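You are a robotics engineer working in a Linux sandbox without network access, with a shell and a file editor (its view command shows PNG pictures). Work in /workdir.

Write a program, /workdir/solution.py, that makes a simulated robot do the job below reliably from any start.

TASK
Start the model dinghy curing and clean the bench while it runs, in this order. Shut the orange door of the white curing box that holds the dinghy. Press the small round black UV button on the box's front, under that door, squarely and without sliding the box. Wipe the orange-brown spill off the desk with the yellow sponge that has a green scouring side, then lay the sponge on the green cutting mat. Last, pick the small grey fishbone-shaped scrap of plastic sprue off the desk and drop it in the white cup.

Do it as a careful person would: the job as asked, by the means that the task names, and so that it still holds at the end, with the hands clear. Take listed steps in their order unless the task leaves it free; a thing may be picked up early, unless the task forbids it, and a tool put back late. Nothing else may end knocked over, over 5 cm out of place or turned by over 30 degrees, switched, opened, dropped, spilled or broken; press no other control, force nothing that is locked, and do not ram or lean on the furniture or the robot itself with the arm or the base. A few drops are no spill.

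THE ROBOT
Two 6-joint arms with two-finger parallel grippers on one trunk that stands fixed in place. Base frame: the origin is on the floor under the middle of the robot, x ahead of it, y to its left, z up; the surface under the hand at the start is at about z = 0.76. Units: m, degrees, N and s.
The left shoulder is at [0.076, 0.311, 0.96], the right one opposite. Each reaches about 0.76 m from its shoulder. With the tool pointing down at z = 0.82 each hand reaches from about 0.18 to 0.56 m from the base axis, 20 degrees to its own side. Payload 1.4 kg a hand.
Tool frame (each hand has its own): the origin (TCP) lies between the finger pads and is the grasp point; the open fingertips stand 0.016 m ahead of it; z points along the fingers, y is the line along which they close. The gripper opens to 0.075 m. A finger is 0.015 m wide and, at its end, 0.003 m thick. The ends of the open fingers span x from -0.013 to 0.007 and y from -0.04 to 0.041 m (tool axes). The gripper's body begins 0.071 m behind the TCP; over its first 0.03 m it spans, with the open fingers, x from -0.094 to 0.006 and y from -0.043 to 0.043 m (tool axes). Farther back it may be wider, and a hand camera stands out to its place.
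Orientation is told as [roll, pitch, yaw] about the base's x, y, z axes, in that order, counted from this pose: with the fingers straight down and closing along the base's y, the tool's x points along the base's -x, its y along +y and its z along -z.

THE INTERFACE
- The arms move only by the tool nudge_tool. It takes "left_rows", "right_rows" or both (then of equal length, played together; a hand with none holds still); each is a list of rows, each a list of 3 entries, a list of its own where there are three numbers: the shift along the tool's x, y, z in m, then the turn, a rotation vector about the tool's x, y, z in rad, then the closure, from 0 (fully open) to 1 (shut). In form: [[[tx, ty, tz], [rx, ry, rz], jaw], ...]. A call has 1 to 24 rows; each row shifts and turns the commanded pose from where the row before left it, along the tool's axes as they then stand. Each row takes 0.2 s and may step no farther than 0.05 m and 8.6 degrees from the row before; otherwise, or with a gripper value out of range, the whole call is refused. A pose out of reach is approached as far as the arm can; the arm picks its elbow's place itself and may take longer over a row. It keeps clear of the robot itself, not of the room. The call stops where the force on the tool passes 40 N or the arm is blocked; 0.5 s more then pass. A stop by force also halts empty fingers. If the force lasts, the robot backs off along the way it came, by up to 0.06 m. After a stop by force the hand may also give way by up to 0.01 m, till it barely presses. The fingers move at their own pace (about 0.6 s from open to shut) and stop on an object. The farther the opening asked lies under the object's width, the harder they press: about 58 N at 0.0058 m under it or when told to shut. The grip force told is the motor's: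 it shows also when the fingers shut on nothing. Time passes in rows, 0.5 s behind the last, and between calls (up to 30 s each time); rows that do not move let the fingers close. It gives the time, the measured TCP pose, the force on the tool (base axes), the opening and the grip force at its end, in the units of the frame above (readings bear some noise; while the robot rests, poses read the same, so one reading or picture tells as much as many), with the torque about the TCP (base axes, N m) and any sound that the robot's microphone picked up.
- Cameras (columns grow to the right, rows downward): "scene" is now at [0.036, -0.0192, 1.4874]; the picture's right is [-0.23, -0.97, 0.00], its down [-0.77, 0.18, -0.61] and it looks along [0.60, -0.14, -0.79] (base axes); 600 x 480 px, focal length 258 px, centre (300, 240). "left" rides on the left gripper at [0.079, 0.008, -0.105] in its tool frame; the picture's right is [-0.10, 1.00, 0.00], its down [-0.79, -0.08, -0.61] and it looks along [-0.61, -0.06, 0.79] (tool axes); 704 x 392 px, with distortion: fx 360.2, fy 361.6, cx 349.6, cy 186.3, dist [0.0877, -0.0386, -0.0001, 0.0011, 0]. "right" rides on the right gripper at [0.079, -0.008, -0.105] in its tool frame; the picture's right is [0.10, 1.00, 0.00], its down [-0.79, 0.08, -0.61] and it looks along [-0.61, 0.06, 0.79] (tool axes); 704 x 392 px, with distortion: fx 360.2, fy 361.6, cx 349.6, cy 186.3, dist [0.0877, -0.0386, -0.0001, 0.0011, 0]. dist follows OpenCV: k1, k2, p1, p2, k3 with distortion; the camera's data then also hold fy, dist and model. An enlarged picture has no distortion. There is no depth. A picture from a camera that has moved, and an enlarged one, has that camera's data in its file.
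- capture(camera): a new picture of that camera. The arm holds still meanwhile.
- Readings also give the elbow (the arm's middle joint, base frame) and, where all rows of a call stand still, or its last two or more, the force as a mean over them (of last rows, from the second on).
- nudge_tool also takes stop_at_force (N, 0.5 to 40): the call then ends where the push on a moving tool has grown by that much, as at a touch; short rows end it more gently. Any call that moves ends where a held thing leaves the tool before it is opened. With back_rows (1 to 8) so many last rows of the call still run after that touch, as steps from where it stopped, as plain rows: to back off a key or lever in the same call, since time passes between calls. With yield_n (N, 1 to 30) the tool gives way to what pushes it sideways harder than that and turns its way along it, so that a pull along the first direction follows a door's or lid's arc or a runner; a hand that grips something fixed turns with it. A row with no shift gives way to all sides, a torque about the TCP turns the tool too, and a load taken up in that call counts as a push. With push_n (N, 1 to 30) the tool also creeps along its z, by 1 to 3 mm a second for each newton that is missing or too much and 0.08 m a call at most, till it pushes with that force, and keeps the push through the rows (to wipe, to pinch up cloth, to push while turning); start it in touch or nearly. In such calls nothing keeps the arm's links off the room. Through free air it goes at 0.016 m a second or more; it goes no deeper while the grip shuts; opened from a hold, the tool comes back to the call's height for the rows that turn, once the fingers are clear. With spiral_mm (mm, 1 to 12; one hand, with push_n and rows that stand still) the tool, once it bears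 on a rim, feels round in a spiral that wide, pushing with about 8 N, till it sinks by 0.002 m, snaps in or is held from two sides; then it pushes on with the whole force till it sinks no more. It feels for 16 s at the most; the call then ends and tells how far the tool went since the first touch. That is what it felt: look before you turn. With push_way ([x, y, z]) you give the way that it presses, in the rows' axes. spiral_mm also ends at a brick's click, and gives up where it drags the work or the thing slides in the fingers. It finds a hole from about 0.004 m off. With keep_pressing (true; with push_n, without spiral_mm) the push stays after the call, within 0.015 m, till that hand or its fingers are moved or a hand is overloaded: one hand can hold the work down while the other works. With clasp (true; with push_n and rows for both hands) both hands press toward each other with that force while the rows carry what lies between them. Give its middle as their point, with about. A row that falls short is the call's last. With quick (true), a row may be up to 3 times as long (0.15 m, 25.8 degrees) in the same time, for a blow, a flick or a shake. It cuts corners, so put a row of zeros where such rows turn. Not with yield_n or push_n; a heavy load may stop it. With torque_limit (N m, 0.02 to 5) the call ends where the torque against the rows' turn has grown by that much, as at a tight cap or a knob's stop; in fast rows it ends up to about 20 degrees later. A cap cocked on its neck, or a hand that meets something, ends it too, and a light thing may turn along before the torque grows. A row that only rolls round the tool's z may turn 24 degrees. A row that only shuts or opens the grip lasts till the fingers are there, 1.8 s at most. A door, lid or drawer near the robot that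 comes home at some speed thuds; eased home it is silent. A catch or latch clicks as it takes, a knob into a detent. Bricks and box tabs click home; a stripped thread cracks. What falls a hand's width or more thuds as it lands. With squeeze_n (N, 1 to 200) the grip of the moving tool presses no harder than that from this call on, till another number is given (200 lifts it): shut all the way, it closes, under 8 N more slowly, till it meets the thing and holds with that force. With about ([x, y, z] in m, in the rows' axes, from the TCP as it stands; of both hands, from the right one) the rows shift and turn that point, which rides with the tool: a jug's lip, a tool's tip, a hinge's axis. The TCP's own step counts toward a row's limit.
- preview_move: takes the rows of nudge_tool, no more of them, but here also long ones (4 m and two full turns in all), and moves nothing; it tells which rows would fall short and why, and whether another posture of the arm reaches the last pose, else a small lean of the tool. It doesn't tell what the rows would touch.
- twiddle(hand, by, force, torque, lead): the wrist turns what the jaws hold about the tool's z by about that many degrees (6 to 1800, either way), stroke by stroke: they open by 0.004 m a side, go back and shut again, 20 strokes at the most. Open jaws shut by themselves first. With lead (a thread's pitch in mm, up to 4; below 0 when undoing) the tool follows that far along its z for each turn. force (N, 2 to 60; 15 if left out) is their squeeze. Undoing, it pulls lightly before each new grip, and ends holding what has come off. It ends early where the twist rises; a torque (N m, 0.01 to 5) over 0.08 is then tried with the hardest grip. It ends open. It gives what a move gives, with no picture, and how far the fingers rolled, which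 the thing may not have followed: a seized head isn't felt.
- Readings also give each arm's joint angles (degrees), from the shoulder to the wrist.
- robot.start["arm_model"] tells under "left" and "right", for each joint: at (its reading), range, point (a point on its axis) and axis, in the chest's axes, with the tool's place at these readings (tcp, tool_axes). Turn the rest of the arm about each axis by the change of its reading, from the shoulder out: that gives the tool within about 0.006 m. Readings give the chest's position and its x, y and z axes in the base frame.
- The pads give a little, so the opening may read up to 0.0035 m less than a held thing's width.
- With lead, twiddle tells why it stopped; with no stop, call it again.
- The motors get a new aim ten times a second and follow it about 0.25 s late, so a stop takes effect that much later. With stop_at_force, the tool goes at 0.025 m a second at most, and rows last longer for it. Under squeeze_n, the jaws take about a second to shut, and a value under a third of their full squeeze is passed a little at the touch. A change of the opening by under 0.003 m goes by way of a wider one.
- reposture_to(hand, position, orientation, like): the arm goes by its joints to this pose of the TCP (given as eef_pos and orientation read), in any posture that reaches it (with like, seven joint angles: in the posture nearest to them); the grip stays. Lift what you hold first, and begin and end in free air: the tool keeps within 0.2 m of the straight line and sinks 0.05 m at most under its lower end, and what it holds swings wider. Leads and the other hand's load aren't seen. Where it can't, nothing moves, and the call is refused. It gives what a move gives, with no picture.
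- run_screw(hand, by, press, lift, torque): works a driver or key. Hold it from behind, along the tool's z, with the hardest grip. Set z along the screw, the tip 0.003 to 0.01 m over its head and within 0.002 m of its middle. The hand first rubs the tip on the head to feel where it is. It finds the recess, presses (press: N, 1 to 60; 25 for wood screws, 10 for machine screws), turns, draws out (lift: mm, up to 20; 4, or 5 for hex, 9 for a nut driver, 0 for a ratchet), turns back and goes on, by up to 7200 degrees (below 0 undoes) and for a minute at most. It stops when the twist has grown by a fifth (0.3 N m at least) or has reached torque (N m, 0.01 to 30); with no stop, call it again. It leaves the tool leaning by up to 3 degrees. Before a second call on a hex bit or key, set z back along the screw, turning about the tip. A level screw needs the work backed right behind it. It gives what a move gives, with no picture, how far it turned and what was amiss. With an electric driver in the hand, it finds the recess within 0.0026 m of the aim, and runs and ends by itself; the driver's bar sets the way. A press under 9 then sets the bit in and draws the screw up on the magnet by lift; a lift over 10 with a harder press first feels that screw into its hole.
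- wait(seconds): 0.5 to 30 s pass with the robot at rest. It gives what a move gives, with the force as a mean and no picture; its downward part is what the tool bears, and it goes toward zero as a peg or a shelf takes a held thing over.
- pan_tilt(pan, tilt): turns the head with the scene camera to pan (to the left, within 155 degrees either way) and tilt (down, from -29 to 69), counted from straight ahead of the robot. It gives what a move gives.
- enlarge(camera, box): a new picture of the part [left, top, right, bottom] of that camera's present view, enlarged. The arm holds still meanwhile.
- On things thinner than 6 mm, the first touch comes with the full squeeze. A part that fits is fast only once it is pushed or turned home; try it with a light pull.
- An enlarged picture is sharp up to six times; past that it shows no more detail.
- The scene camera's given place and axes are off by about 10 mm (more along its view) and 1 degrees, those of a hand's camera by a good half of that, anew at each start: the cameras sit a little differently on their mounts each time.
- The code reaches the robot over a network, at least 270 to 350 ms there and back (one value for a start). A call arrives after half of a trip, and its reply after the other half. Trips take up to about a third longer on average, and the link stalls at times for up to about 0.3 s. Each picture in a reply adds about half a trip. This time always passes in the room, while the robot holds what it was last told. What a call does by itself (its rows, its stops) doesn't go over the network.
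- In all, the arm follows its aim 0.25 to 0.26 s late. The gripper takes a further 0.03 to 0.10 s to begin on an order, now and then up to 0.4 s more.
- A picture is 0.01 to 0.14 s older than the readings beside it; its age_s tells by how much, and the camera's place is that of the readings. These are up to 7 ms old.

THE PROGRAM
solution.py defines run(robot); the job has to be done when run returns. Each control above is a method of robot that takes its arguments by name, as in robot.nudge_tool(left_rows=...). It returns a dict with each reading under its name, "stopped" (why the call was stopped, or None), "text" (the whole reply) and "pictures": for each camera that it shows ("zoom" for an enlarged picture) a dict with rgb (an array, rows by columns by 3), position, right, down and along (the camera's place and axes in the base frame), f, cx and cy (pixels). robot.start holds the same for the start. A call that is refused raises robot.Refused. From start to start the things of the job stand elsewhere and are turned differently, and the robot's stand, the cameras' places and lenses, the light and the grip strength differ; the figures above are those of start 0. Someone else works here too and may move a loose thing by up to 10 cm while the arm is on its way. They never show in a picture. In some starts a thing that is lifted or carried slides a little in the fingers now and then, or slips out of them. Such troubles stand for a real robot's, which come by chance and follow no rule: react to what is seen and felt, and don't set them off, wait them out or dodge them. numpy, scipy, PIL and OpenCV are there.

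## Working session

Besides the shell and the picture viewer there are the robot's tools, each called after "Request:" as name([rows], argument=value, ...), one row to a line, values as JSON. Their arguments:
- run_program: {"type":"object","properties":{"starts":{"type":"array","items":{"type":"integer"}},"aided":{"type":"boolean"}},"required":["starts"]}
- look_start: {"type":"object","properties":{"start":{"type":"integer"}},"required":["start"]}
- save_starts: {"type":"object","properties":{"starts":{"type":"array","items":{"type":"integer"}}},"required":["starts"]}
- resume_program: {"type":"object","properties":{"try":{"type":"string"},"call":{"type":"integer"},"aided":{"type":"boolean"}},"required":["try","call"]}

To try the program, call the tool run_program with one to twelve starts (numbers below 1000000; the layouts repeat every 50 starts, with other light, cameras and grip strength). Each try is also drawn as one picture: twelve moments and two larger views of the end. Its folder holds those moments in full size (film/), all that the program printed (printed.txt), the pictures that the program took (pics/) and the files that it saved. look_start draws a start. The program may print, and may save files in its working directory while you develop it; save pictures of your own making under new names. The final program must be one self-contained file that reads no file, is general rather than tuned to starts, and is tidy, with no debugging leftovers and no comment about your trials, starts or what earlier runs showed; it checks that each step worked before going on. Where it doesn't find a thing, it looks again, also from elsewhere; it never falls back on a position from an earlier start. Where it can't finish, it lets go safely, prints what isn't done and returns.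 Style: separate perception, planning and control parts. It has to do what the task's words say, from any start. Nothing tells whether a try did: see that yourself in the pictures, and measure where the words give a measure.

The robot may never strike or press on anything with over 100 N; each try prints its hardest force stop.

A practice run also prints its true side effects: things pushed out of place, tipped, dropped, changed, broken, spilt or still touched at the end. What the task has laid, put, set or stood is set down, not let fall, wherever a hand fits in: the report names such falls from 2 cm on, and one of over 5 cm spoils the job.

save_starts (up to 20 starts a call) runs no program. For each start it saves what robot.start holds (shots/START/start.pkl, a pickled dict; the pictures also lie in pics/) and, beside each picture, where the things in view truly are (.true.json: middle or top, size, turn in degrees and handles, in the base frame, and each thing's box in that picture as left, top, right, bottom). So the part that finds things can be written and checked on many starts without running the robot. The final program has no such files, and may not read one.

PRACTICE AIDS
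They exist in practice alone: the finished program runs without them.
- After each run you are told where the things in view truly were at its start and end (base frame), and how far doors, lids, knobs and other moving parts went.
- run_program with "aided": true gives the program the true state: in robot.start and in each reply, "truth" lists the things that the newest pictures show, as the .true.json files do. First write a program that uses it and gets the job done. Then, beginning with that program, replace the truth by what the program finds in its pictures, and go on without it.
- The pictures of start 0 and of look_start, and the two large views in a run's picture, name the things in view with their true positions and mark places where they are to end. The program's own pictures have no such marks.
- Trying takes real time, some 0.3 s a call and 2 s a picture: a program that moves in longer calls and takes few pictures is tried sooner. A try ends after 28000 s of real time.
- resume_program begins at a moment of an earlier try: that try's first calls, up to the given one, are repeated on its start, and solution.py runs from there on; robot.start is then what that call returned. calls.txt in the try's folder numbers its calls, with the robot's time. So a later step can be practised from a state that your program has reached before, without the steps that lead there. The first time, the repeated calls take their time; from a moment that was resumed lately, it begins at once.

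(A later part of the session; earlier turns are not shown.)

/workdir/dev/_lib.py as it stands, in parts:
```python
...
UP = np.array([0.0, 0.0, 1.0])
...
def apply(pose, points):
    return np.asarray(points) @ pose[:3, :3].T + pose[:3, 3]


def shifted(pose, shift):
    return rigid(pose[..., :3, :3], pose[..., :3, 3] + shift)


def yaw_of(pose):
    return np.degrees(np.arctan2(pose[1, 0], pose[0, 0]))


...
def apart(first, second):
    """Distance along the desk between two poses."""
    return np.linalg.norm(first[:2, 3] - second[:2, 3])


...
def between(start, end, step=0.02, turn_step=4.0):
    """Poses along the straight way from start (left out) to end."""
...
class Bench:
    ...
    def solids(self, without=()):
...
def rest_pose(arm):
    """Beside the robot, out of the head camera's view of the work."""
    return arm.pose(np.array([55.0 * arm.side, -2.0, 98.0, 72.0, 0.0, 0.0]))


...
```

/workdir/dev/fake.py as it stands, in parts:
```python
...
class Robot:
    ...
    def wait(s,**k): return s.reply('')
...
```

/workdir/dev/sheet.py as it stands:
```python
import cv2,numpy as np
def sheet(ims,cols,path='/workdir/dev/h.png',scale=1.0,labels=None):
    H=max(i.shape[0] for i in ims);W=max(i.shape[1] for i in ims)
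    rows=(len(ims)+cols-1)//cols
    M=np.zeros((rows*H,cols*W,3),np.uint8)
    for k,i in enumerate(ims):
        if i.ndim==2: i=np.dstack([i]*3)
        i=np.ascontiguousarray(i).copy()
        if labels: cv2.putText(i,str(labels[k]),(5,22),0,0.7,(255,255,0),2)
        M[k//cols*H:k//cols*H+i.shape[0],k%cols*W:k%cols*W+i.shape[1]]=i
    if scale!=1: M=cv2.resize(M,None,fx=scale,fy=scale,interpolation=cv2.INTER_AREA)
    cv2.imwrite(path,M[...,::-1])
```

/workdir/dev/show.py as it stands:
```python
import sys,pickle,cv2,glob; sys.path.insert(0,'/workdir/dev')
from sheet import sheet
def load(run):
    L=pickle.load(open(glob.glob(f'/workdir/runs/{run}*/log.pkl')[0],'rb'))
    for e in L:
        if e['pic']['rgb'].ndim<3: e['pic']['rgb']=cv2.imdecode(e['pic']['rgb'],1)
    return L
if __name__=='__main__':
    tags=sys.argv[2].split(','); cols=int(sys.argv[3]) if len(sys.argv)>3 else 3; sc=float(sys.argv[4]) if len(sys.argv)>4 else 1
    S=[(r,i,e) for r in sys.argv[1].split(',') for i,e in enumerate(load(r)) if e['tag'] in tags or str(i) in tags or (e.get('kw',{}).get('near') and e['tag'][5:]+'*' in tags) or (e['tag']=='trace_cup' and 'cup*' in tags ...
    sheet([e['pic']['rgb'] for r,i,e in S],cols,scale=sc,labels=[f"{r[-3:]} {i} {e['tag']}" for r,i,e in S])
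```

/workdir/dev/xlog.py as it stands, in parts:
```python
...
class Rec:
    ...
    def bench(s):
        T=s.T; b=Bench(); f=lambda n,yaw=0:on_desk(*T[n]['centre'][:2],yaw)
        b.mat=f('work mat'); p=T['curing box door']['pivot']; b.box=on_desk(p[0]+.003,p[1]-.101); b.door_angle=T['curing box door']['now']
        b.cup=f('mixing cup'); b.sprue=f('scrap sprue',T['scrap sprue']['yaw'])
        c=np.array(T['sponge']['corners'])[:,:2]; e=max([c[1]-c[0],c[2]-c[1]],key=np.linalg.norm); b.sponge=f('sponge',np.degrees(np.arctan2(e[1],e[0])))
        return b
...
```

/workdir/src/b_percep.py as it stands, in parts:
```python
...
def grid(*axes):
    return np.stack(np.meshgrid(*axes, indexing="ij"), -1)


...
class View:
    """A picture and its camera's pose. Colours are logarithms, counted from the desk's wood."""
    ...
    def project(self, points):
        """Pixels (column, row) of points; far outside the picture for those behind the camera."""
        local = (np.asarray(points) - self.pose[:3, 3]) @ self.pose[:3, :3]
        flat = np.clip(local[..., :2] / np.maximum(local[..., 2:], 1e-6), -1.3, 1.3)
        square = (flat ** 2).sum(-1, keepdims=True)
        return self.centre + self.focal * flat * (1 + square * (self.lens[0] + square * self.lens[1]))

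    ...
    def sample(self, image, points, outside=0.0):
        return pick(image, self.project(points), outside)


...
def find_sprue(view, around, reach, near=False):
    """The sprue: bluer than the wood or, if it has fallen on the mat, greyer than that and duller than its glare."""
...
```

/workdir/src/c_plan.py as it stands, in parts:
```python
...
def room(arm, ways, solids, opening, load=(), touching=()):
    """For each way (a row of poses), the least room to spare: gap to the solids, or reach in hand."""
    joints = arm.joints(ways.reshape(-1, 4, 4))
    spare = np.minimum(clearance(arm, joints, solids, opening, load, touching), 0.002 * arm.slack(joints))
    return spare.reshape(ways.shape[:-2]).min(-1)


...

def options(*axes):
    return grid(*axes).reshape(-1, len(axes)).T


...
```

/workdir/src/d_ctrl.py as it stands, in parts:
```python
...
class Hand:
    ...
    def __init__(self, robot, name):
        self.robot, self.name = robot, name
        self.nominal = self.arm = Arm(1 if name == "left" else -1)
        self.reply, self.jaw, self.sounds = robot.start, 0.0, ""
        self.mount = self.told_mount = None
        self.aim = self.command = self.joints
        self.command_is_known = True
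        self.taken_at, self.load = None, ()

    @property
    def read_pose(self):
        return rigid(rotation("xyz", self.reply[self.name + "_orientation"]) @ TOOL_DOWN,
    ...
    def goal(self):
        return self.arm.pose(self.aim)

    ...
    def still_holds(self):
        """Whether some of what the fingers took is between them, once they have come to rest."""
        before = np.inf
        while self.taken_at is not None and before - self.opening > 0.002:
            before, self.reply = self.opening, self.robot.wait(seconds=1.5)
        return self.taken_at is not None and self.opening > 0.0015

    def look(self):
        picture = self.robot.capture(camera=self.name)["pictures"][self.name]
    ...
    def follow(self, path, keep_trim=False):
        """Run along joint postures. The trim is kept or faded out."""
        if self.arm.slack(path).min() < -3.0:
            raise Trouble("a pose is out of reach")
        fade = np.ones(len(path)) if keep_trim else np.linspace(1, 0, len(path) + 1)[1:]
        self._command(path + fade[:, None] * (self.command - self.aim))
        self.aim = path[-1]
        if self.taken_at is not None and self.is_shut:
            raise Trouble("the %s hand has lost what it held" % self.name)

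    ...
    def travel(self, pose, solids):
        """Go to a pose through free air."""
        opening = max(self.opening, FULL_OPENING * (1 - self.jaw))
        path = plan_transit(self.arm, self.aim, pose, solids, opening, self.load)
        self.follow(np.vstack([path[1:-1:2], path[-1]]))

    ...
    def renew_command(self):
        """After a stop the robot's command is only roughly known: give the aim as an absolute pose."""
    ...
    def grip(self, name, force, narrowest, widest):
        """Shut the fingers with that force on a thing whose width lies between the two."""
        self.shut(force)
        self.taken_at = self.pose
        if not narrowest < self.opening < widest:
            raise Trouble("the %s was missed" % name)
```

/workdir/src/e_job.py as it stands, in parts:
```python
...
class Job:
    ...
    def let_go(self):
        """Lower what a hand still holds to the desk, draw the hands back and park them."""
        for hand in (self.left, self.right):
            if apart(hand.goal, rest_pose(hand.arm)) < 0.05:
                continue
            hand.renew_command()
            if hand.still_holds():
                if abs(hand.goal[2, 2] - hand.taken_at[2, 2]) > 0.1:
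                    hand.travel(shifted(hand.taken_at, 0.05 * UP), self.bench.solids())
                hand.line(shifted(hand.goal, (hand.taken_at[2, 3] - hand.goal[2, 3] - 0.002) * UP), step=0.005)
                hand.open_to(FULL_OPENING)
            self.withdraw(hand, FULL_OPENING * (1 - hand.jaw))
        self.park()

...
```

Request:
run_program(starts=[354,364,367,366,372,355], aided=true)

```text
start 354: the program ran to its end; ended at 320 s after 160 calls; force stops 0; side effects: none; picture: runs/045_start354/film.png
truly, at the start (base frame, m): curing box door middle [0.566, 0.204, 0.881], turned to 50.0 degrees (shut 0.0, open 110.0); sponge middle [0.288, -0.04, 0.776]; work mat top [0.45, -0.23, 0.763], turned -90.0 degrees; scrap sprue middle [0.504, 0.249, 0.762], turned -47.0 degrees; mixing cup middle [0.604, -0.121, 0.79], turned -142.0 degrees; work mat middle [0.45, -0.23, 0.761], turned -90.0 degrees
truly, at the end (base frame, m): curing box door middle [0.646, 0.166, 0.881], turned to 0.0 degrees (shut 0.0, open 110.0); sponge middle [0.415, -0.158, 0.779]; work mat top [0.45, -0.23, 0.763], turned -90.0 degrees; scrap sprue middle [0.526, -0.143, 0.765], turned -20.0 degrees; mixing cup middle [0.604, -0.121, 0.79], turned -142.0 degrees; spare rudder middle [0.4, -0.83, 0.762], turned -90.0 degrees
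truly, parts that move: curing box door turns from 0 (shut) to 110 (open) degrees: 50 at the start, -0 to 50 on the way, 0 at the end; curing box start button slides from 0 (shut) to 2 (open) mm: -0 at the start, -0 to -0 on the way, -0 at the end; parts scale tare button slides from 0 (shut) to 2 (open) mm: -0 at the start, -0 to -0 on the way, -0 at the end; charger start button slides from 0 (shut) to 2 (open) mm: -0 at the start, -0 to -0 on the way, -0 at the end
Trouble: forced: lost
Trouble: the sprue has been moved
Trouble: the sprue has been moved
Trouble: the sprue has been moved
Trouble: the sprue has been moved
Trouble: the sprue has been moved
Trouble: the sprue has been moved
Trouble: the sprue has been moved
Not done: drop the sprue in the cup

start 364: the program ran to its end; ended at 244 s after 129 calls; force stops 0; side effects: none; picture: runs/045_start364/film.png
truly, at the start (base frame, m): curing box door middle [0.566, 0.204, 0.881], turned to 50.0 degrees (shut 0.0, open 110.0); curing box start button middle [0.648, 0.105, 0.787], slid to -0.0 (shut 0.0, open 0.002); sponge middle [0.482, 0.039, 0.776]; work mat top [0.45, -0.23, 0.763], turned -90.0 degrees; scrap sprue middle [0.418, 0.261, 0.762], turned -44.0 degrees; mixing cup middle [0.604, -0.101, 0.79], turned 108.0 degrees; work mat middle [0.45, -0.23, 0.761], turned -90.0 degrees
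truly, at the end (base frame, m): curing box door middle [0.646, 0.166, 0.881], turned to 0.0 degrees (shut 0.0, open 110.0); curing box start button middle [0.648, 0.105, 0.787], slid to -0.0 (shut 0.0, open 0.002); sponge middle [0.414, -0.153, 0.779]; work mat top [0.45, -0.23, 0.763], turned -90.0 degrees; scrap sprue middle [0.607, -0.098, 0.788], turned -105.0 degrees; mixing cup middle [0.605, -0.1, 0.79], turned 108.0 degrees; work mat middle [0.45, -0.23, 0.761], turned -90.0 degrees; spare rudder middle [0.4, -0.83, 0.762], turned -90.0 degrees
truly, parts that move: curing box door turns from 0 (shut) to 110 (open) degrees: 50 at the start, -0 to 50 on the way, 0 at the end; curing box start button slides from 0 (shut) to 2 (open) mm: -0 at the start, -0 to -0 on the way, -0 at the end; parts scale tare button slides from 0 (shut) to 2 (open) mm: -0 at the start, -0 to -0 on the way, -0 at the end; charger start button slides from 0 (shut) to 2 (open) mm: -0 at the start, -0 to -0 on the way, -0 at the end
Trouble: forced: lost
All done.

start 367: the program ran to its end; ended at 241 s after 126 calls; force stops 0; side effects: none; picture: runs/045_start367/film.png
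truly, at the start (base frame, m): curing box door middle [0.516, 0.254, 0.881], turned to 50.0 degrees (shut 0.0, open 110.0); sponge middle [0.254, 0.049, 0.776]; work mat top [0.4, -0.18, 0.763], turned -90.0 degrees; scrap sprue middle [0.234, 0.274, 0.762], turned -22.0 degrees; mixing cup middle [0.564, -0.035, 0.79], turned -103.0 degrees; work mat middle [0.4, -0.18, 0.761], turned -90.0 degrees
truly, at the end (base frame, m): curing box door middle [0.596, 0.216, 0.881], turned to 0.0 degrees (shut 0.0, open 110.0); sponge middle [0.378, -0.101, 0.779]; work mat top [0.4, -0.18, 0.763], turned -90.0 degrees; scrap sprue middle [0.565, -0.032, 0.788], turned 105.0 degrees; mixing cup middle [0.565, -0.034, 0.79], turned -103.0 degrees; spare rudder middle [0.35, -0.78, 0.762], turned -90.0 degrees
truly, parts that move: curing box door turns from 0 (shut) to 110 (open) degrees: 50 at the start, -0 to 50 on the way, 0 at the end; curing box start button slides from 0 (shut) to 2 (open) mm: -0 at the start, -0 to -0 on the way, -0 at the end; parts scale tare button slides from 0 (shut) to 2 (open) mm: -0 at the start, -0 to -0 on the way, -0 at the end; charger start button slides from 0 (shut) to 2 (open) mm: -0 at the start, -0 to -0 on the way, -0 at the end
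Trouble: forced: lost
All done.

start 366: the program ran to its end; ended at 364 s after 178 calls; force stops 0; side effects: mixing cup tipped; mixing cup was pushed out of place; sprue is still touched; picture: runs/045_start366/film.png
truly, at the start (base frame, m): curing box door middle [0.566, 0.154, 0.881], turned to 50.0 degrees (shut 0.0, open 110.0); sponge middle [0.429, -0.08, 0.776]; work mat top [0.45, -0.28, 0.763], turned -90.0 degrees; scrap sprue middle [0.451, 0.088, 0.762], turned 99.0 degrees; mixing cup middle [0.603, -0.09, 0.79], turned 7.0 degrees; work mat middle [0.45, -0.28, 0.761], turned -90.0 degrees
truly, at the end (base frame, m): curing box door middle [0.646, 0.116, 0.881], turned to 0.0 degrees (shut 0.0, open 110.0); curing box start button middle [0.648, 0.055, 0.787], slid to -0.0 (shut 0.0, open 0.002); sponge middle [0.453, -0.279, 0.779]; work mat top [0.45, -0.28, 0.763], turned -90.0 degrees; scrap sprue middle [0.203, -0.48, 0.994], turned 124.0 degrees; mixing cup middle [0.599, -0.114, 0.784], turned -16.0 degrees; work mat middle [0.45, -0.28, 0.761], turned -90.0 degrees
truly, parts that move: curing box door turns from 0 (shut) to 110 (open) degrees: 50 at the start, -0 to 50 on the way, 0 at the end; curing box start button slides from 0 (shut) to 2 (open) mm: -0 at the start, -0 to -0 on the way, -0 at the end; parts scale tare button slides from 0 (shut) to 2 (open) mm: -0 at the start, -0 to -0 on the way, -0 at the end; charger start button slides from 0 (shut) to 2 (open) mm: -0 at the start, -0 to -0 on the way, -0 at the end
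Trouble: the sprue is not where it was
Trouble: forced: lost
Trouble: the sprue was missed
Trouble while letting go: the right hand has lost what it held
Trouble while letting go: the right hand has lost what it held
Trouble while letting go: the right hand has lost what it held
Trouble: the right hand has lost what it held
Trouble: the right hand has lost what it held
Trouble while letting go: the right hand has lost what it held
Trouble while letting go: the right hand has lost what it held
Trouble while letting go: the right hand has lost what it held
Trouble: the right hand has lost what it held
Trouble: the right hand has lost what it held
Trouble while letting go: the right hand has lost what it held
Trouble while letting go: the right hand has lost what it held
Trouble while letting go: the right hand has lost what it held
Trouble: the right hand has lost what it held
Not done: drop the sprue in the cup

start 372: the program ran to its end; ended at 285 s after 144 calls; force stops 0; side effects: none; picture: runs/045_start372/film.png
truly, at the start (base frame, m): curing box door middle [0.516, 0.204, 0.881], turned to 50.0 degrees (shut 0.0, open 110.0); sponge middle [0.242, -0.036, 0.776]; work mat top [0.4, -0.23, 0.763], turned -90.0 degrees; scrap sprue middle [0.265, 0.238, 0.762], turned -145.0 degrees; mixing cup middle [0.573, -0.035, 0.79], turned 68.0 degrees; work mat middle [0.4, -0.23, 0.761], turned -90.0 degrees; resin dinghy middle [0.69, 0.17, 0.823], turned -90.0 degrees; curing box middle [0.69, 0.17, 0.855], turned -90.0 degrees
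truly, at the end (base frame, m): curing box door middle [0.596, 0.166, 0.881], turned to 0.0 degrees (shut 0.0, open 110.0); curing box start button middle [0.598, 0.105, 0.787], slid to -0.0 (shut 0.0, open 0.002); sponge middle [0.398, -0.228, 0.779]; work mat top [0.4, -0.23, 0.763], turned -90.0 degrees; scrap sprue middle [0.571, -0.034, 0.788], turned -4.0 degrees; mixing cup middle [0.573, -0.035, 0.79], turned 68.0 degrees; work mat middle [0.4, -0.23, 0.761], turned -90.0 degrees; spare rudder middle [0.35, -0.83, 0.762], turned -90.0 degrees
truly, parts that move: curing box door turns from 0 (shut) to 110 (open) degrees: 50 at the start, -0 to 50 on the way, 0 at the end; curing box start button slides from 0 (shut) to 2 (open) mm: -0 at the start, -0 to -0 on the way, -0 at the end; parts scale tare button slides from 0 (shut) to 2 (open) mm: -0 at the start, -0 to -0 on the way, -0 at the end; charger start button slides from 0 (shut) to 2 (open) mm: -0 at the start, -0 to -0 on the way, -0 at the end
Trouble: the sprue is not where it was
Trouble: forced: lost
All done.

start 355: the program ran to its end; ended at 367 s after 173 calls; force stops 0; side effects: sprue is still touched; picture: runs/045_start355/film.png
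truly, at the start (base frame, m): curing box door middle [0.616, 0.254, 0.881], turned to 50.0 degrees (shut 0.0, open 110.0); sponge middle [0.482, 0.068, 0.776]; work mat top [0.5, -0.18, 0.763], turned -90.0 degrees; scrap sprue middle [0.435, 0.275, 0.762], turned -142.0 degrees; mixing cup middle [0.648, 0.001, 0.79], turned 165.0 degrees; work mat middle [0.5, -0.18, 0.761], turned -90.0 degrees
truly, at the end (base frame, m): curing box door middle [0.696, 0.216, 0.881], turned to 0.0 degrees (shut 0.0, open 110.0); curing box start button middle [0.698, 0.155, 0.787], slid to -0.0 (shut 0.0, open 0.002); sponge middle [0.469, -0.118, 0.779]; work mat top [0.486, -0.204, 0.763], turned -98.0 degrees; scrap sprue middle [0.208, -0.512, 1.0], turned 122.0 degrees; mixing cup middle [0.648, 0.001, 0.79], turned 165.0 degrees; spare rudder middle [0.45, -0.78, 0.762], turned -90.0 degrees
truly, parts that move: curing box door turns from 0 (shut) to 110 (open) degrees: 50 at the start, -0 to 50 on the way, 0 at the end; curing box start button slides from 0 (shut) to 2 (open) mm: -0 at the start, -0 to -0 on the way, -0 at the end; parts scale tare button slides from 0 (shut) to 2 (open) mm: -0 at the start, -0 to -0 on the way, -0 at the end; charger start button slides from 0 (shut) to 2 (open) mm: -0 at the start, -0 to -0 on the way, -0 at the end
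Trouble: forced: lost
Trouble: the sprue was missed
Trouble while letting go: the right hand has lost what it held
Trouble while letting go: the right hand has lost what it held
Trouble while letting go: the right hand has lost what it held
Trouble: the right hand has lost what it held
Trouble: the right hand has lost what it held
Trouble while letting go: the right hand has lost what it held
Trouble while letting go: the right hand has lost what it held
Trouble while letting go: the right hand has lost what it held
Trouble: the right hand has lost what it held
Trouble: the right hand has lost what it held
Trouble while letting go: the right hand has lost what it held
Trouble while letting go: the right hand has lost what it held
Trouble while letting go: the right hand has lost what it held
Trouble: the right hand has lost what it held
Not done: drop the sprue in the cup
```

```bash
cd /workdir && for s in 366 355; do echo "=== $s"; awk '/FORCED SLIP/{c++} c>=1' runs/045_start$s/log.txt | cut -c1-175 | head -75; done
```

```text
=== 366
!! FORCED SLIP [ 0.447 -0.168  0.83 ]
!! Trouble drop_sprue forced: lost
== let_go t198 call 101
   105 ope l t202.1 pos [ 453.4 -169.1  860.4] err [ 0.1 -5.2  5. ] lat -5.9 F [-2.7, 4.3, 0.3] gap 0.0001 25.2
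   106 fol l t204.5 pos [ 416.2 -161.   920.7] err [ 0.2 -3.1 -5.2] lat -2.1 F [6.2, -7.9, 0.4] gap 0.0001 25.6
   108 fol l t211.8 pos [ 211.   521.8 1015.1] err [0.8 1.  1.6] lat 0.0 F [3.0, 2.0, 3.4] gap 0.0001 25.2
== drop_sprue t212 call 108
 #43 t212 cup [613.3 -81.7 760. ] 0 0.86
 #44 t212 sponge [ 468.2 -274.7  760. ] 1 0.48
 #45 t212 sprue [ 460.5 -178.8  760. ] -2 0.12
 #46 t212 cup [613.3 -81.5 760. ] 0 0.86
 #47 t212 sponge [ 468.2 -274.7  760. ] 1 0.48
 #48 t212 sprue [ 460.3 -178.3  760. ] -3 0.12
   111 ope r t215.8 pos [ 238.9 -509.5 1011.2] err [ 2.7 -0.3  0.1] lat 2.0 F [0.3, -1.0, 1.1] gap 0.0437 0.0
   112 fol r t219.8 pos [ 467.3 -180.8  849.6] err [ 0.9 -2.2  3.6] lat -2.2 F [-7.2, -2.4, -0.4] gap 0.0437 0.1
 #49 t220 cup [613.3 -81.5 760. ] 0 0.91
 #50 t220 sprue* [ 460.9 -174.8  755.4] -3 0.13
   115 fol r t222.8 pos [ 478.1 -177.   815.2] err [ 0.2 -1.3  3.8] lat -1.3 F [-8.8, -3.1, 1.0] gap 0.0437 0.1
 #51 t223 sprue* [ 461.  -175.   757.4] -3 0.13
   117 fol r t225.1 pos [ 484.6 -176.   787. ] err [2.7 0.1 5.6] lat 0.2 F [-2.8, -1.3, 1.7] gap 0.0437 0.1
   118 _tr r t226.1 pos [ 483.1 -176.   782.2] err [1.2 0.1 0.8] lat 0.1 F [2.3, 1.6, 0.9] gap 0.0437 0.2
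   119 fol r t227.7 pos [ 484.4 -175.4  778.5] err [ 2.5  0.7 11.1] lat 0.8 F [2.5, -0.6, 5.1] gap 0.0437 0.1
   120 fol r t228.7 pos [ 484.1 -176.   779.1] err [2.1 0.1 2.6] lat 0.2 F [2.8, 0.9, 2.6] gap 0.0437 0.0
   121 shu r t232.6 pos [ 484.4 -175.6  779.1] err [2.5 0.5 2.6] lat 0.6 F [4.4, 0.5, 2.6] gap 0.0029 21.7
!! Trouble drop_sprue the sprue was missed
== let_go t233 call 121
   123 fol r t235.9 pos [ 484.5 -176.4  779.5] err [ 2.5 -0.3  2.4] lat -0.2 F [2.2, 1.1, 0.7] gap 0.0029 21.7
!! Trouble let_go the right hand has lost what it held
== let_go t236 call 123
   125 fol r t239.3 pos [ 484.4 -176.5  779.3] err [ 2.4 -0.4  2.2] lat -0.3 F [0.3, 0.0, 0.8] gap 0.0029 21.5
!! Trouble let_go the right hand has lost what it held
== let_go t239 call 125
   127 fol r t242.6 pos [ 484.4 -176.5  779.3] err [ 2.4 -0.4  2.2] lat -0.3 F [0.2, -0.1, 0.4] gap 0.0029 21.9
!! Trouble let_go the right hand has lost what it held
== drop_sprue t243 call 127
   128 fol r t246.6 pos [ 236.  -511.8 1011.5] err [-0.2 -2.6  0.4] lat -1.6 F [1.2, 0.3, -1.4] gap 0.0029 21.4
!! Trouble drop_sprue the right hand has lost what it held
== let_go t247 call 128
== drop_sprue t247 call 128
 #52 t247 cup [613.3 -81.5 760. ] 0 0.86
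 #53 t247 sponge [ 468.2 -274.7  760. ] 1 0.48
 #54 t247 sprue None 0.04
 #55 t247 sprue None 0.04
 #56 t247 sprue None 0.03
 #57 incup False
   134 fol l t259.1 pos [569.4 -54.5 909.5] err [-3.1 -1.8  2.9] lat 0.8 F [-11.9, 9.8, -1.6] gap 0.0001 24.7
   137 fol l t268.6 pos [ 211.3  522.4 1012.9] err [ 1.2  1.6 -0.6] lat -0.0 F [3.9, 2.5, 1.8] gap 0.0001 25.1
 #58 t269 _cup* None 0.26
   138 fol r t272.8 pos [579.1 -99.8 917.4] err [-2.7 -5.   3.4] lat -2.3 F [-9.4, -2.6, -1.8] gap 0.0029 22.1
!! Trouble drop_sprue the right hand has lost what it held
== let_go t273 call 138
   141 fol r t282.3 pos [609.  -81.2 832.2] err [27.2 13.6 55.1] lat 46.3 F [-3.4, -1.8, 11.3] gap 0.0029 21.7
!! Trouble let_go the right hand has lost what it held
== let_go t282 call 141
   143 fol r t285.6 pos [609.5 -80.9 832.3] err [27.7 13.9 55.3] lat 46.9 F [-1.7, -1.3, 9.8] gap 0.0029 21.6
!! Trouble let_go the right hand has lost what it held
== let_go t286 call 143
   145 fol r t288.9 pos [610.  -80.5 832.3] err [28.2 14.3 55.2] lat 47.4 F [-1.1, -1.6, 9.6] gap 0.0029 21.7
!! Trouble let_go the right hand has lost what it held
== drop_sprue t289 call 145
   146 fol r t293.0 pos [ 238.6 -509.5 1012.5] err [ 2.4 -0.3  1.4] lat 1.9 F [2.9, -3.2, 3.1] gap 0.0029 21.9
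!! Trouble drop_sprue the right hand has lost what it held
== let_go t293 call 146
== drop_sprue t293 call 146
 #59 t293 cup None 0.33
 #60 t293 sponge [ 468.2 -274.7  760. ] 1 0.48
 #61 t293 sprue None 0.03
 #62 t293 cup None 0.34
 #63 t293 sprue None 0.04
 #64 t293 cup None 0.21
 #65 t293 sprue None 0.03
 #66 t301 cup None 0.31
 #67 t301 sprue None 0.04
 #68 t306 cup None 0.33
 #69 t306 sprue None 0.04
=== 355
!! FORCED SLIP [ 0.534 -0.042  0.83 ]
!! Trouble drop_sprue forced: lost
== let_go t177 call 88
   92 ope l t181.8 pos [536.9 -50.2 861.8] err [ 0.5 -1.3  6.4] lat 0.3 F [-1.9, 0.6, 0.8] gap 0.0002 0.1
   93 fol l t184.2 pos [495.  -51.1 916.7] err [ 2.1 -0.1 -5.9] lat -1.0 F [2.3, -2.1, -1.2] gap 0.0002 0.1
   95 fol l t191.0 pos [ 215.4  532.8 1013.9] err [3.6 2.1 0.2] lat -1.8 F [0.8, -1.1, 0.2] gap 0.0002 0.0
== drop_sprue t191 call 95
 #37 t191 cup [643.8   2.8 760. ] 0 0.85
 #38 t191 sponge [468.  -97.2 760. ] -39 0.81
 #39 t191 sprue [562.3 -60.5 760. ] -26 0.11
 #40 t191 cup [643.6   2.8 760. ] 0 0.85
 #41 t191 sponge [467.7 -97.7 760. ] -39 0.81
 #42 t191 sprue [562.3 -60.5 760. ] -26 0.11
== drag_sprue_nearer t191 call 97
   98 ope l t195.6 pos [ 214.1  531.9 1014.1] err [2.3 1.2 0.4] lat -1.2 F [2.1, 1.1, 1.0] gap 0.0442 0.1
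   100 fol l t202.3 pos [533.1  -4.8 826.7] err [1.6 2.3 5.7] lat 2.6 F [0.8, 1.1, 1.0] gap 0.0442 0.0
 #43 t202 cup None 0.34
 #44 t202 sprue* [553.1 -47.6 765.4] -28 0.12
   103 fol l t205.0 pos [539.5 -14.1 814.8] err [2.8 3.1 5.3] lat 3.9 F [0.7, 0.6, 0.7] gap 0.0442 0.1
 #45 t205 sprue* [552.3 -48.6 764.7] -28 0.12
   105 ope l t209.3 pos [539.1 -15.2 815.2] err [2.4 2.  5.7] lat 3.1 F [-4.3, 2.6, 1.1] gap 0.0 3.7
   106 fol l t211.1 pos [551.2 -42.1 796.1] err [2.1 0.6 6.3] lat 2.1 F [-8.8, 6.1, -0.1] gap 0.0 4.5
   107 _tr l t212.1 pos [550.  -42.6 793. ] err [0.9 0.1 3.2] lat 0.8 F [-8.4, 5.3, 1.1] gap 0.0 4.8
   108 _tr l t213.2 pos [550.4 -43.  792.8] err [ 1.3 -0.3  3. ] lat 1.0 F [-8.3, 5.6, 2.1] gap 0.0 3.9
   109 fol l t218.8 pos [492.8  -4.4 775. ] err [ 8.  -9.3  0.2] lat 2.7 F [4.5, -4.4, -1.1] gap 0.0 4.6
   110 ope l t220.1 pos [492.7  -4.3 774.9] err [ 7.9 -9.2  0.1] lat 2.7 F [4.7, -3.0, 0.4] gap 0.0 4.5
   111 fol l t222.7 pos [475.5  26.5 838.3] err [ 1.5 -2.6 -2.8] lat 0.1 F [5.1, -3.5, -1.6] gap 0.0 4.4
== drop_sprue t223 call 111
   112 fol l t228.0 pos [ 216.3  531.8 1013.5] err [ 4.5  1.1 -0.2] lat -3.1 F [2.3, 0.9, 0.4] gap 0.0 4.9
 #46 t228 cup [643.8   2.8 760. ] 0 0.85
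 #47 t228 sponge [466.3 -96.9 760. ] -38 0.81
 #48 t228 sprue [535.3 -45.2 760. ] -2 0.12
 #49 t228 cup [643.8   2.8 760. ] 0 0.86
 #50 t228 sponge [466.3 -97.2 760. ] -39 0.81
 #51 t228 sprue [535.3 -45.  760. ] -2 0.12
   115 ope r t232.2 pos [ 211.8 -530.2 1013.2] err [0.1 1.  0.4] lat 0.6 F [0.1, 1.0, -1.7] gap 0.044 0.0
   116 fol r t237.2 pos [506.4 -46.2 835.6] err [-1.2 -2.   3.2] lat -2.1 F [-0.9, -1.4, 0.7] gap 0.044 0.2
 #52 t237 cup [644.9   1.3 760. ] 0 0.58
 #53 t237 sprue* [533.1 -40.8 759.8] -4 0.13
   119 fol r t240.1 pos [525.5 -38.  813.8] err [-2.1  2.4  4.5] lat 2.2 F [-6.4, -4.1, -0.5] gap 0.044 0.0
 #54 t240 sprue* [526.  -43.4 765.6] -3 0.13
   121 fol r t241.7 pos [516.9 -43.4 805.8] err [-3.6 -0.3 -9.2] lat -0.5 F [11.4, 7.2, -1.6] gap 0.044 0.2
 #55 t242 sprue* [527.2 -43.  765.3] -3 0.13
   123 fol r t244.2 pos [540.7 -41.6 793.2] err [-1.   2.1  5.3] lat 2.1 F [-1.2, 0.7, 0.2] gap 0.044 0.0
   124 _tr r t245.2 pos [542.4 -42.4 789.7] err [0.7 1.3 1.7] lat 1.4 F [1.6, 1.4, 0.4] gap 0.044 0.0
   125 fol r t247.0 pos [543.4 -43.2 778.7] err [1.7 0.6 4.7] lat 0.7 F [-1.5, -0.3, 2.2] gap 0.044 0.1
   126 fol r t248.0 pos [543.5 -43.  779. ] err [1.8 0.7 2.3] lat 0.8 F [-2.4, -0.5, 1.0] gap 0.044 0.0
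   127 shu r t252.0 pos [543.5 -43.6 779.6] err [1.8 0.2 2.9] lat 0.3 F [3.9, 2.7, 1.3] gap 0.0028 27.4
!! Trouble drop_sprue the sprue was missed
== let_go t252 call 127
   129 fol r t255.4 pos [543.3 -42.4 779.3] err [1.6 1.3 1.7] lat 1.4 F [-6.7, -4.5, 0.3] gap 0.0028 27.8
!! Trouble let_go the right hand has lost what it held
== let_go t255 call 129
   131 fol r t258.8 pos [543.5 -42.5 779.5] err [1.8 1.2 1.9] lat 1.3 F [-2.3, -0.9, -0.6] gap 0.0028 27.9
!! Trouble let_go the right hand has lost what it held
== let_go t259 call 131
   133 fol r t262.4 pos [543.5 -42.5 779.5] err [1.8 1.2 1.9] lat 1.3 F [-1.6, -1.4, -0.9] gap 0.0028 28.0
!! Trouble let_go the right hand has lost what it held
== drop_sprue t262 call 133
   134 fol r t268.1 pos [ 214.5 -532.8 1013.8] err [ 2.9 -1.6  1. ] lat 1.6 F [4.7, -3.1, 2.5] gap 0.0028 27.6
!! Trouble drop_sprue the right hand has lost what it held
== let_go t268 call 134
== drop_sprue t268 call 134
 #56 t268 cup [643.6   2.8 760. ] 0 0.86
 #57 t268 sponge [464.7 -99.7 760. ] -45 0.81
 #58 t268 sprue None 0.04
 #59 t268 sprue None 0.05
 #60 t268 sprue None 0.03
 #61 incup False
   140 fol l t279.9 pos [597.9  27.9 910.5] err [-1.5  1.8  3.9] lat -0.1 F [-3.8, 2.2, -0.2] gap 0.0 4.4
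   143 fol l t288.9 pos [ 214.5  530.4 1012.9] err [ 2.7 -0.4 -0.8] lat -2.4 F [4.0, 3.7, 3.6] gap 0.0 3.9
 #62 t289 _cup* [642.2  11.3 759.2] 0 0.67
 #63 incup False
   144 fol r t294.4 pos [590.9 -25.6 904.9] err [-1.9 -1.8  3. ] lat -0.2 F [-9.8, -5.0, -1.2] gap 0.0028 28.0
!! Trouble drop_sprue the right hand has lost what it held
```

```bash
cd /workdir && awk '/FORCED SLIP/{c++} c>=1' runs/045_start354/log.txt | grep -E "sprue" | cut -c1-150 | head -30
```

```text
!! Trouble drop_sprue forced: lost
== drop_sprue t194 call 94
 #39 t194 sprue [ 528.9 -153.2  760. ] -19 0.12
 #42 t194 sprue [ 528.9 -153.2  760. ] -19 0.12
 #44 t203 sprue* [ 564.2 -162.8  759.7] -24 0.09
!! Trouble drop_sprue the sprue has been moved
== drop_sprue t212 call 103
 #47 t212 sprue [ 528.9 -153.2  760. ] -19 0.12
 #50 t212 sprue [ 528.9 -153.2  760. ] -19 0.12
 #52 t220 sprue* [ 570.4 -164.9  753.9] -22 0.09
!! Trouble drop_sprue the sprue has been moved
== drop_sprue t230 call 112
 #55 t230 sprue [ 528.9 -153.2  760. ] -19 0.12
 #58 t230 sprue [ 528.9 -153.2  760. ] -19 0.12
 #60 t238 sprue* [ 566.9 -164.5  757. ] -24 0.09
!! Trouble drop_sprue the sprue has been moved
== drop_sprue t247 call 121
 #63 t247 sprue [ 528.9 -153.2  760. ] -19 0.12
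 #66 t247 sprue [ 528.9 -153.2  760. ] -19 0.12
 #68 t255 sprue* [ 556.9 -161.4  765.4] -24 0.09
 #69 t259 sprue* [ 566.5 -167.6  756.5] -21 0.10
!! Trouble drop_sprue the sprue has been moved
== drop_sprue t267 call 132
 #72 t267 sprue [ 528.9 -153.2  760. ] -19 0.12
 #75 t267 sprue [ 528.9 -153.2  760. ] -19 0.12
 #77 t276 sprue* [ 567.4 -164.3  757.6] -23 0.09
!! Trouble drop_sprue the sprue has been moved
== drop_sprue t285 call 141
 #80 t285 sprue [ 528.9 -153.2  760. ] -19 0.12
 #83 t285 sprue [ 528.9 -153.2  760. ] -19 0.12
```

```bash
cd /workdir && cat > dev/r35.py <<'P'
import sys; sys.path.insert(0,'/workdir/dev')
import numpy as np,cv2
exec('\n'.join(open(f'/workdir/src/{p}.py').read() for p in ('a_head','b_percep')))
from show import load
from sheet import sheet
ims=[];lab=[]
for a in sys.argv[1:]:
    run,idx=a.split(':'); L=load(run)
    for i in map(int,idx.split(',')):
        e=L[i]; v=View(e['pic'],e['pose']); im=v.rgb.copy(); r=e.get('result')
        if r is not None:
            pts=[(x,y,0.002) for x in (-0.021,0,0.021) for y in (-0.013,0,0.013)]+[(-0.03,0,0.002),(0.03,0,0.002)]
            for p in v.project(apply(r,pts)): cv2.circle(im,tuple(int(round(c)) for c in p),2,(255,0,0),-1)
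        ims.append(im[:260,100:604]); lab.append(f'{run[-3:]} {i}')
sheet(ims,3,scale=1.0,labels=lab)
P
python3 dev/r35.py 045_start366:50,51 045_start355:53,54,55 045_start354:44
```

```text
(no output)
```

View /workdir/dev/h.png

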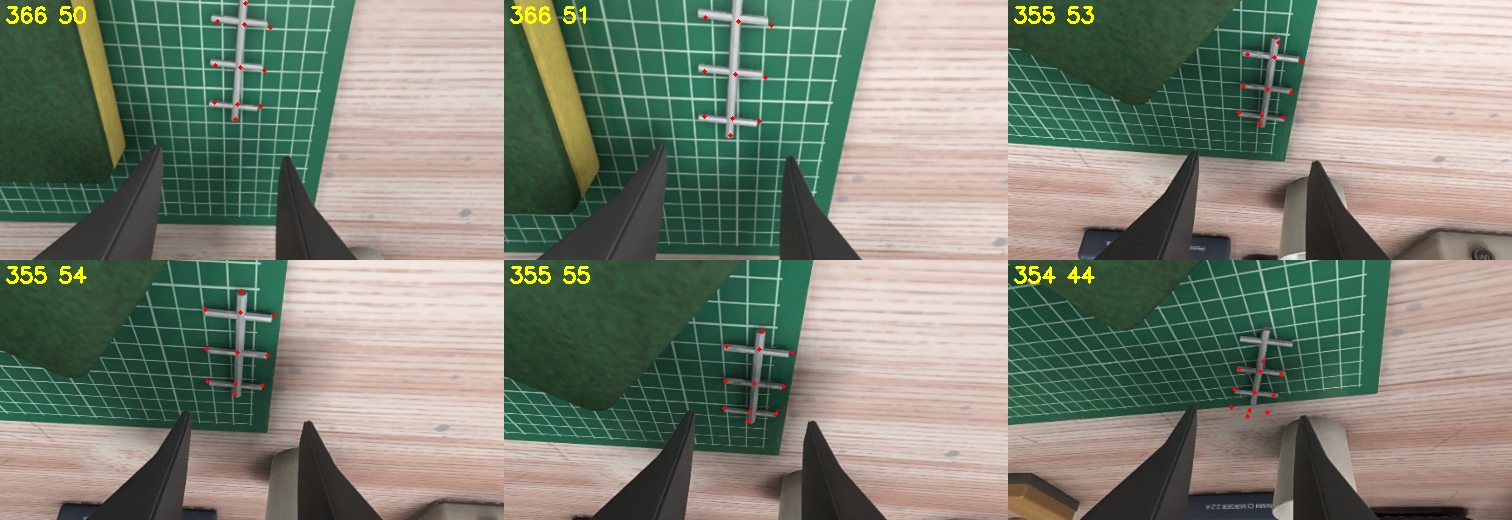

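```bash
cd /workdir && python3 - <<'P'
s=open('src/d_ctrl.py').read()
def rep(s,a,b):
    assert s.count(a)==1,a
    return s.replace(a,b)
s=rep(s,'''        self.taken_at, self.load = None, ()

    @property
    def read_pose''','''        self.taken_at, self.held_width, self.load = None, 0.0, ()

    @property
    def read_pose''')
s=rep(s,'''            before, self.reply = self.opening, self.robot.wait(seconds=1.5)
        return self.taken_at is not None and self.opening > 0.0015
''','''            before, self.reply = self.opening, self.robot.wait(seconds=1.5)
        self.held_width = self.opening
        return self.taken_at is not None and self.opening > 0.0015
''')
s=rep(s,'''        if self.taken_at is not None and self.is_shut:
''','''        if self.taken_at is not None and self.is_shut and self.opening < self.held_width / 2:
''')
s=rep(s,'''        self.taken_at = self.pose
''','''        self.taken_at, self.held_width = self.pose, self.opening
''')
open('src/d_ctrl.py','w').write(s)
s=open('src/e_job.py').read()
s=rep(s,'''        """Lower what a hand still holds to the desk, draw the hands back and park them."""
        for hand in (self.left, self.right):
            if apart(hand.goal, rest_pose(hand.arm)) < 0.05:
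                continue
            hand.renew_command()
            if hand.still_holds():
                if abs(hand.goal[2, 2] - hand.taken_at[2, 2]) > 0.1:
                    hand.travel(shifted(hand.taken_at, 0.05 * UP), self.bench.solids())
''','''        """Set down what a hand still holds, draw the hands back and park them.

        A thing that is carried high may be over another one, so it goes back to where it was taken.
        """
        for hand in (self.left, self.right):
            if hand.taken_at is None and apart(hand.goal, rest_pose(hand.arm)) < 0.05:
                continue
            hand.renew_command()
            if hand.still_holds():
                if hand.goal[2, 3] > hand.taken_at[2, 3] + 0.033:
                    hand.travel(shifted(hand.taken_at, 0.05 * UP), self.bench.solids())
''')
open('src/e_job.py','w').write(s)
P
grep -n "taken_at" src/*.py; cat dev/forced.py
```

```text
src/d_ctrl.py:54:        self.taken_at, self.held_width, self.load = None, 0.0, ()
src/d_ctrl.py:92:        while self.taken_at is not None and before - self.opening > 0.002:
src/d_ctrl.py:95:        return self.taken_at is not None and self.opening > 0.0015
src/d_ctrl.py:130:        if self.taken_at is not None and self.is_shut and self.opening < self.held_width / 2:
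src/d_ctrl.py:206:        self.jaw, self.taken_at, self.load = float(np.clip(1 - opening / FULL_OPENING, 0, 1)), None, ()
src/d_ctrl.py:216:        self.taken_at, self.held_width = self.pose, self.opening
src/e_job.py:206:            hand.taken_at = down
src/e_job.py:216:            if hand.taken_at is None and apart(hand.goal, rest_pose(hand.arm)) < 0.05:
src/e_job.py:220:                if hand.goal[2, 3] > hand.taken_at[2, 3] + 0.033:
src/e_job.py:221:                    hand.travel(shifted(hand.taken_at, 0.05 * UP), self.bench.solids())
src/e_job.py:222:                hand.line(shifted(hand.goal, (hand.taken_at[2, 3] - hand.goal[2, 3] - 0.002) * UP), step=0.005)
src/e_job.py:243:            moved = hand.pose @ np.linalg.inv(hand.taken_at)
src/e_job.py:467:            hand.travel(plan_step_aside(hand.arm, bench, shifted(hand.taken_at, 0.09 * UP), hand.load,

_FORCE={'door':1,'sprue':1}
_cc0=Job.cup_is_clear_of_box
def _cc(j):
    if _FORCE['door']:
        _FORCE['door']=0; j.survey('cup'); j.open_door_wide(); return False
    return _cc0(j)
Job.cup_is_clear_of_box=_cc
_ds0=Job.drop_sprue
def _ds(j):
    if _FORCE['sprue']:
        _FORCE['sprue']=0; j.survey('sprue','cup')
        try: j.drag_sprue_nearer()
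        except DeadEnd as e: say('no drag',e)
        return False
    return _ds0(j)
Job.drop_sprue=_ds
```

```bash
cd /workdir && for s in 364 367 372; do echo "== $s"; awk '/FORCED SLIP/{c++} c>=1' runs/045_start$s/log.txt | grep -E "sprue\*| shu |sprue \[" | cut -c1-140; done
```

```text
== 364
 #39 t188 sprue [ 514.  -112.4  760. ] -74 0.12
 #42 t188 sprue [ 514.  -112.4  760. ] -74 0.12
 #44 t200 sprue* [ 507.4 -110.7  766.2] -74 0.12
 #45 t203 sprue* [ 507.6 -108.4  767.6] -74 0.12
   109 shu r t211.6 pos [500.1 -88.8 785.4] err [-1.7 -0.5  2.1] lat 1.7 F [-4.8, -3.9, 1.8] gap 0.0252 18.5
== 367
 #39 t186 sprue [ 484.  -114.3  760. ] 86 0.13
 #42 t186 sprue [ 484.1 -114.2  760. ] 87 0.13
 #44 t195 sprue* [ 478.5 -121.9  757.2] 87 0.13
 #45 t198 sprue* [ 478.7 -122.4  759.4] 87 0.13
   106 shu r t206.8 pos [ 478.3 -142.5  781.1] err [0.8 0.9 2.4] lat 0.8 F [-1.5, -0.7, 1.9] gap 0.025 16.5
== 372
 #45 t210 sprue [ 416.1 -105.6  760. ] -14 0.12
 #48 t210 sprue [ 416.2 -105.7  760. ] -14 0.12
 #50 t218 sprue* [ 415.9 -103.8  759.2] -15 0.12
 #51 t221 sprue* [ 415.9 -108.2  761.2] -15 0.12
 #52 t223 sprue* [ 415.9 -107.7  761.1] -15 0.12
   119 shu r t232.6 pos [ 436.5 -111.6  782.8] err [0.4 1.5 2.9] lat 1.6 F [-3.3, -1.0, 1.8] gap 0.025 16.2
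```

```bash
cd /workdir && python3 - <<'P'
def rep(s,a,b):
    assert s.count(a)==1,a
    return s.replace(a,b)
s=open('src/c_plan.py').read()
s=rep(s,'''def options(*axes):''','''def can_set_down(arm, bench, tool, taken_at, opening, load):
    """Whether what the hand holds is still as level as when it was taken, and has nothing standing under it."""
    height = tool[2, 3] - taken_at[2, 3]
    spare = room(arm, between(tool, shifted(tool, -height * UP)), bench.solids(without=("desk",)), opening, load)
    return abs(tool[2, 2] - taken_at[2, 2]) < 0.1 and (height < 0.033 or spare > 0.005)


def options(*axes):''')
open('src/c_plan.py','w').write(s)
s=open('src/e_job.py').read()
s=rep(s,'''        """Set down what a hand still holds, draw the hands back and park them.

        A thing that is carried high may be over another one, so it goes back to where it was taken.
        """
''','''        """Set down what a hand still holds, here or else where it was taken. Draw the hands back and park them."""
''')
s=rep(s,'''                if hand.goal[2, 3] > hand.taken_at[2, 3] + 0.033:
''','''                if not can_set_down(hand.arm, self.bench, hand.goal, hand.taken_at, hand.opening, hand.load):
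''')
open('src/e_job.py','w').write(s)
P
cat > dev/r36.py <<'P'
import sys; sys.path.insert(0,'/workdir/dev')
import numpy as np,cv2
exec('\n'.join(open(f'/workdir/src/{p}.py').read() for p in ('a_head','b_percep')))
from show import load
from sheet import sheet
_b=best_place; S=[0]
def best_place(*a,**k):
    r=_b(*a,**k); S[0]=r[1]; return r
ims=[];lab=[]
for a in sys.argv[1:]:
    run,idx=a.split(':'); L=load(run)
    for i in map(int,idx.split(',')):
        e=L[i]; v=View(e['pic'],e['pose'])
        r=find_sprue(v,*e['args'],**e['kw']) if 'args' in e else find_sprue(v,e['place'][:3,3],0.035,True)
        print(run,i,None if r is None else ((r[:3,3]*1e3).round(1),round(yaw_of(r))),round(S[0],3))
        if r is None: continue
        xs=np.arange(0.036,-0.036,-0.0003); ys=np.arange(0.021,-0.021,-0.0003)
        P=apply(r,grid(xs,ys,[0.002])[:,:,0]); im=np.dstack([v.sample(v.rgb[...,k],P) for k in range(3)]).astype(np.uint8).copy()
        for x,y in [(x,y) for x in (-0.021,0,0.021) for y in (-0.0125,0,0.0125)]+[(-0.03,0),(0.03,0)]:
            cv2.circle(im,(int(round((0.021-y)/0.0003)),int(round((0.036-x)/0.0003))),2,(255,0,0),-1)
        ims.append(im); lab.append(f'{run[-3:]} {i}')
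sheet(ims,9,scale=1.0,labels=lab)
P
echo "045_start366:50,51 045_start355:53,54,55 045_start354:44,52,68,69 045_start364:44,45 045_start367:44,45 045_start372:50,51,52 044_start330:13,14" > dev/matset.txt
export OMP_NUM_THREADS=1 OPENBLAS_NUM_THREADS=1; python3 dev/r36.py $(cat dev/matset.txt)
```

```text
045_start366 50 (array([ 460.3, -174.8,  756.8]), -3) 0.124
045_start366 51 (array([ 461.1, -174.9,  757.1]), -3) 0.126
045_start355 53 (array([533.7, -40.6, 759.4]), -4) 0.126
045_start355 54 (array([526.2, -43.4, 765.3]), -3) 0.129
045_start355 55 (array([526.6, -43. , 765.8]), -2) 0.129
045_start354 44 (array([ 563.9, -162.6,  759.9]), -23) 0.087
045_start354 52 (array([ 569.2, -164.6,  754.8]), -22) 0.086
045_start354 68 (array([ 552.4, -158.4,  769.4]), -17) 0.085
045_start354 69 (array([ 567.5, -167.8,  755.5]), -20) 0.1
045_start364 44 (array([ 507.7, -110.6,  766.2]), -74) 0.119
045_start364 45 (array([ 507.9, -108.8,  768.5]), -74) 0.12
045_start367 44 (array([ 478.9, -121.3,  758.6]), 88) 0.128
045_start367 45 (array([ 480.6, -122.6,  758.7]), 87) 0.131
045_start372 50 (array([ 415.9, -106.3,  757.8]), -15) 0.114
045_start372 51 (array([ 416.2, -108.4,  760.5]), -15) 0.114
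045_start372 52 (array([ 416.3, -108. ,  760.2]), -15) 0.114
044_start330 13 (array([ 323.9, -136.5,  774.8]), 1) 0.09
044_start330 14 (array([ 324.6, -134.3,  768.5]), 1) 0.073
```

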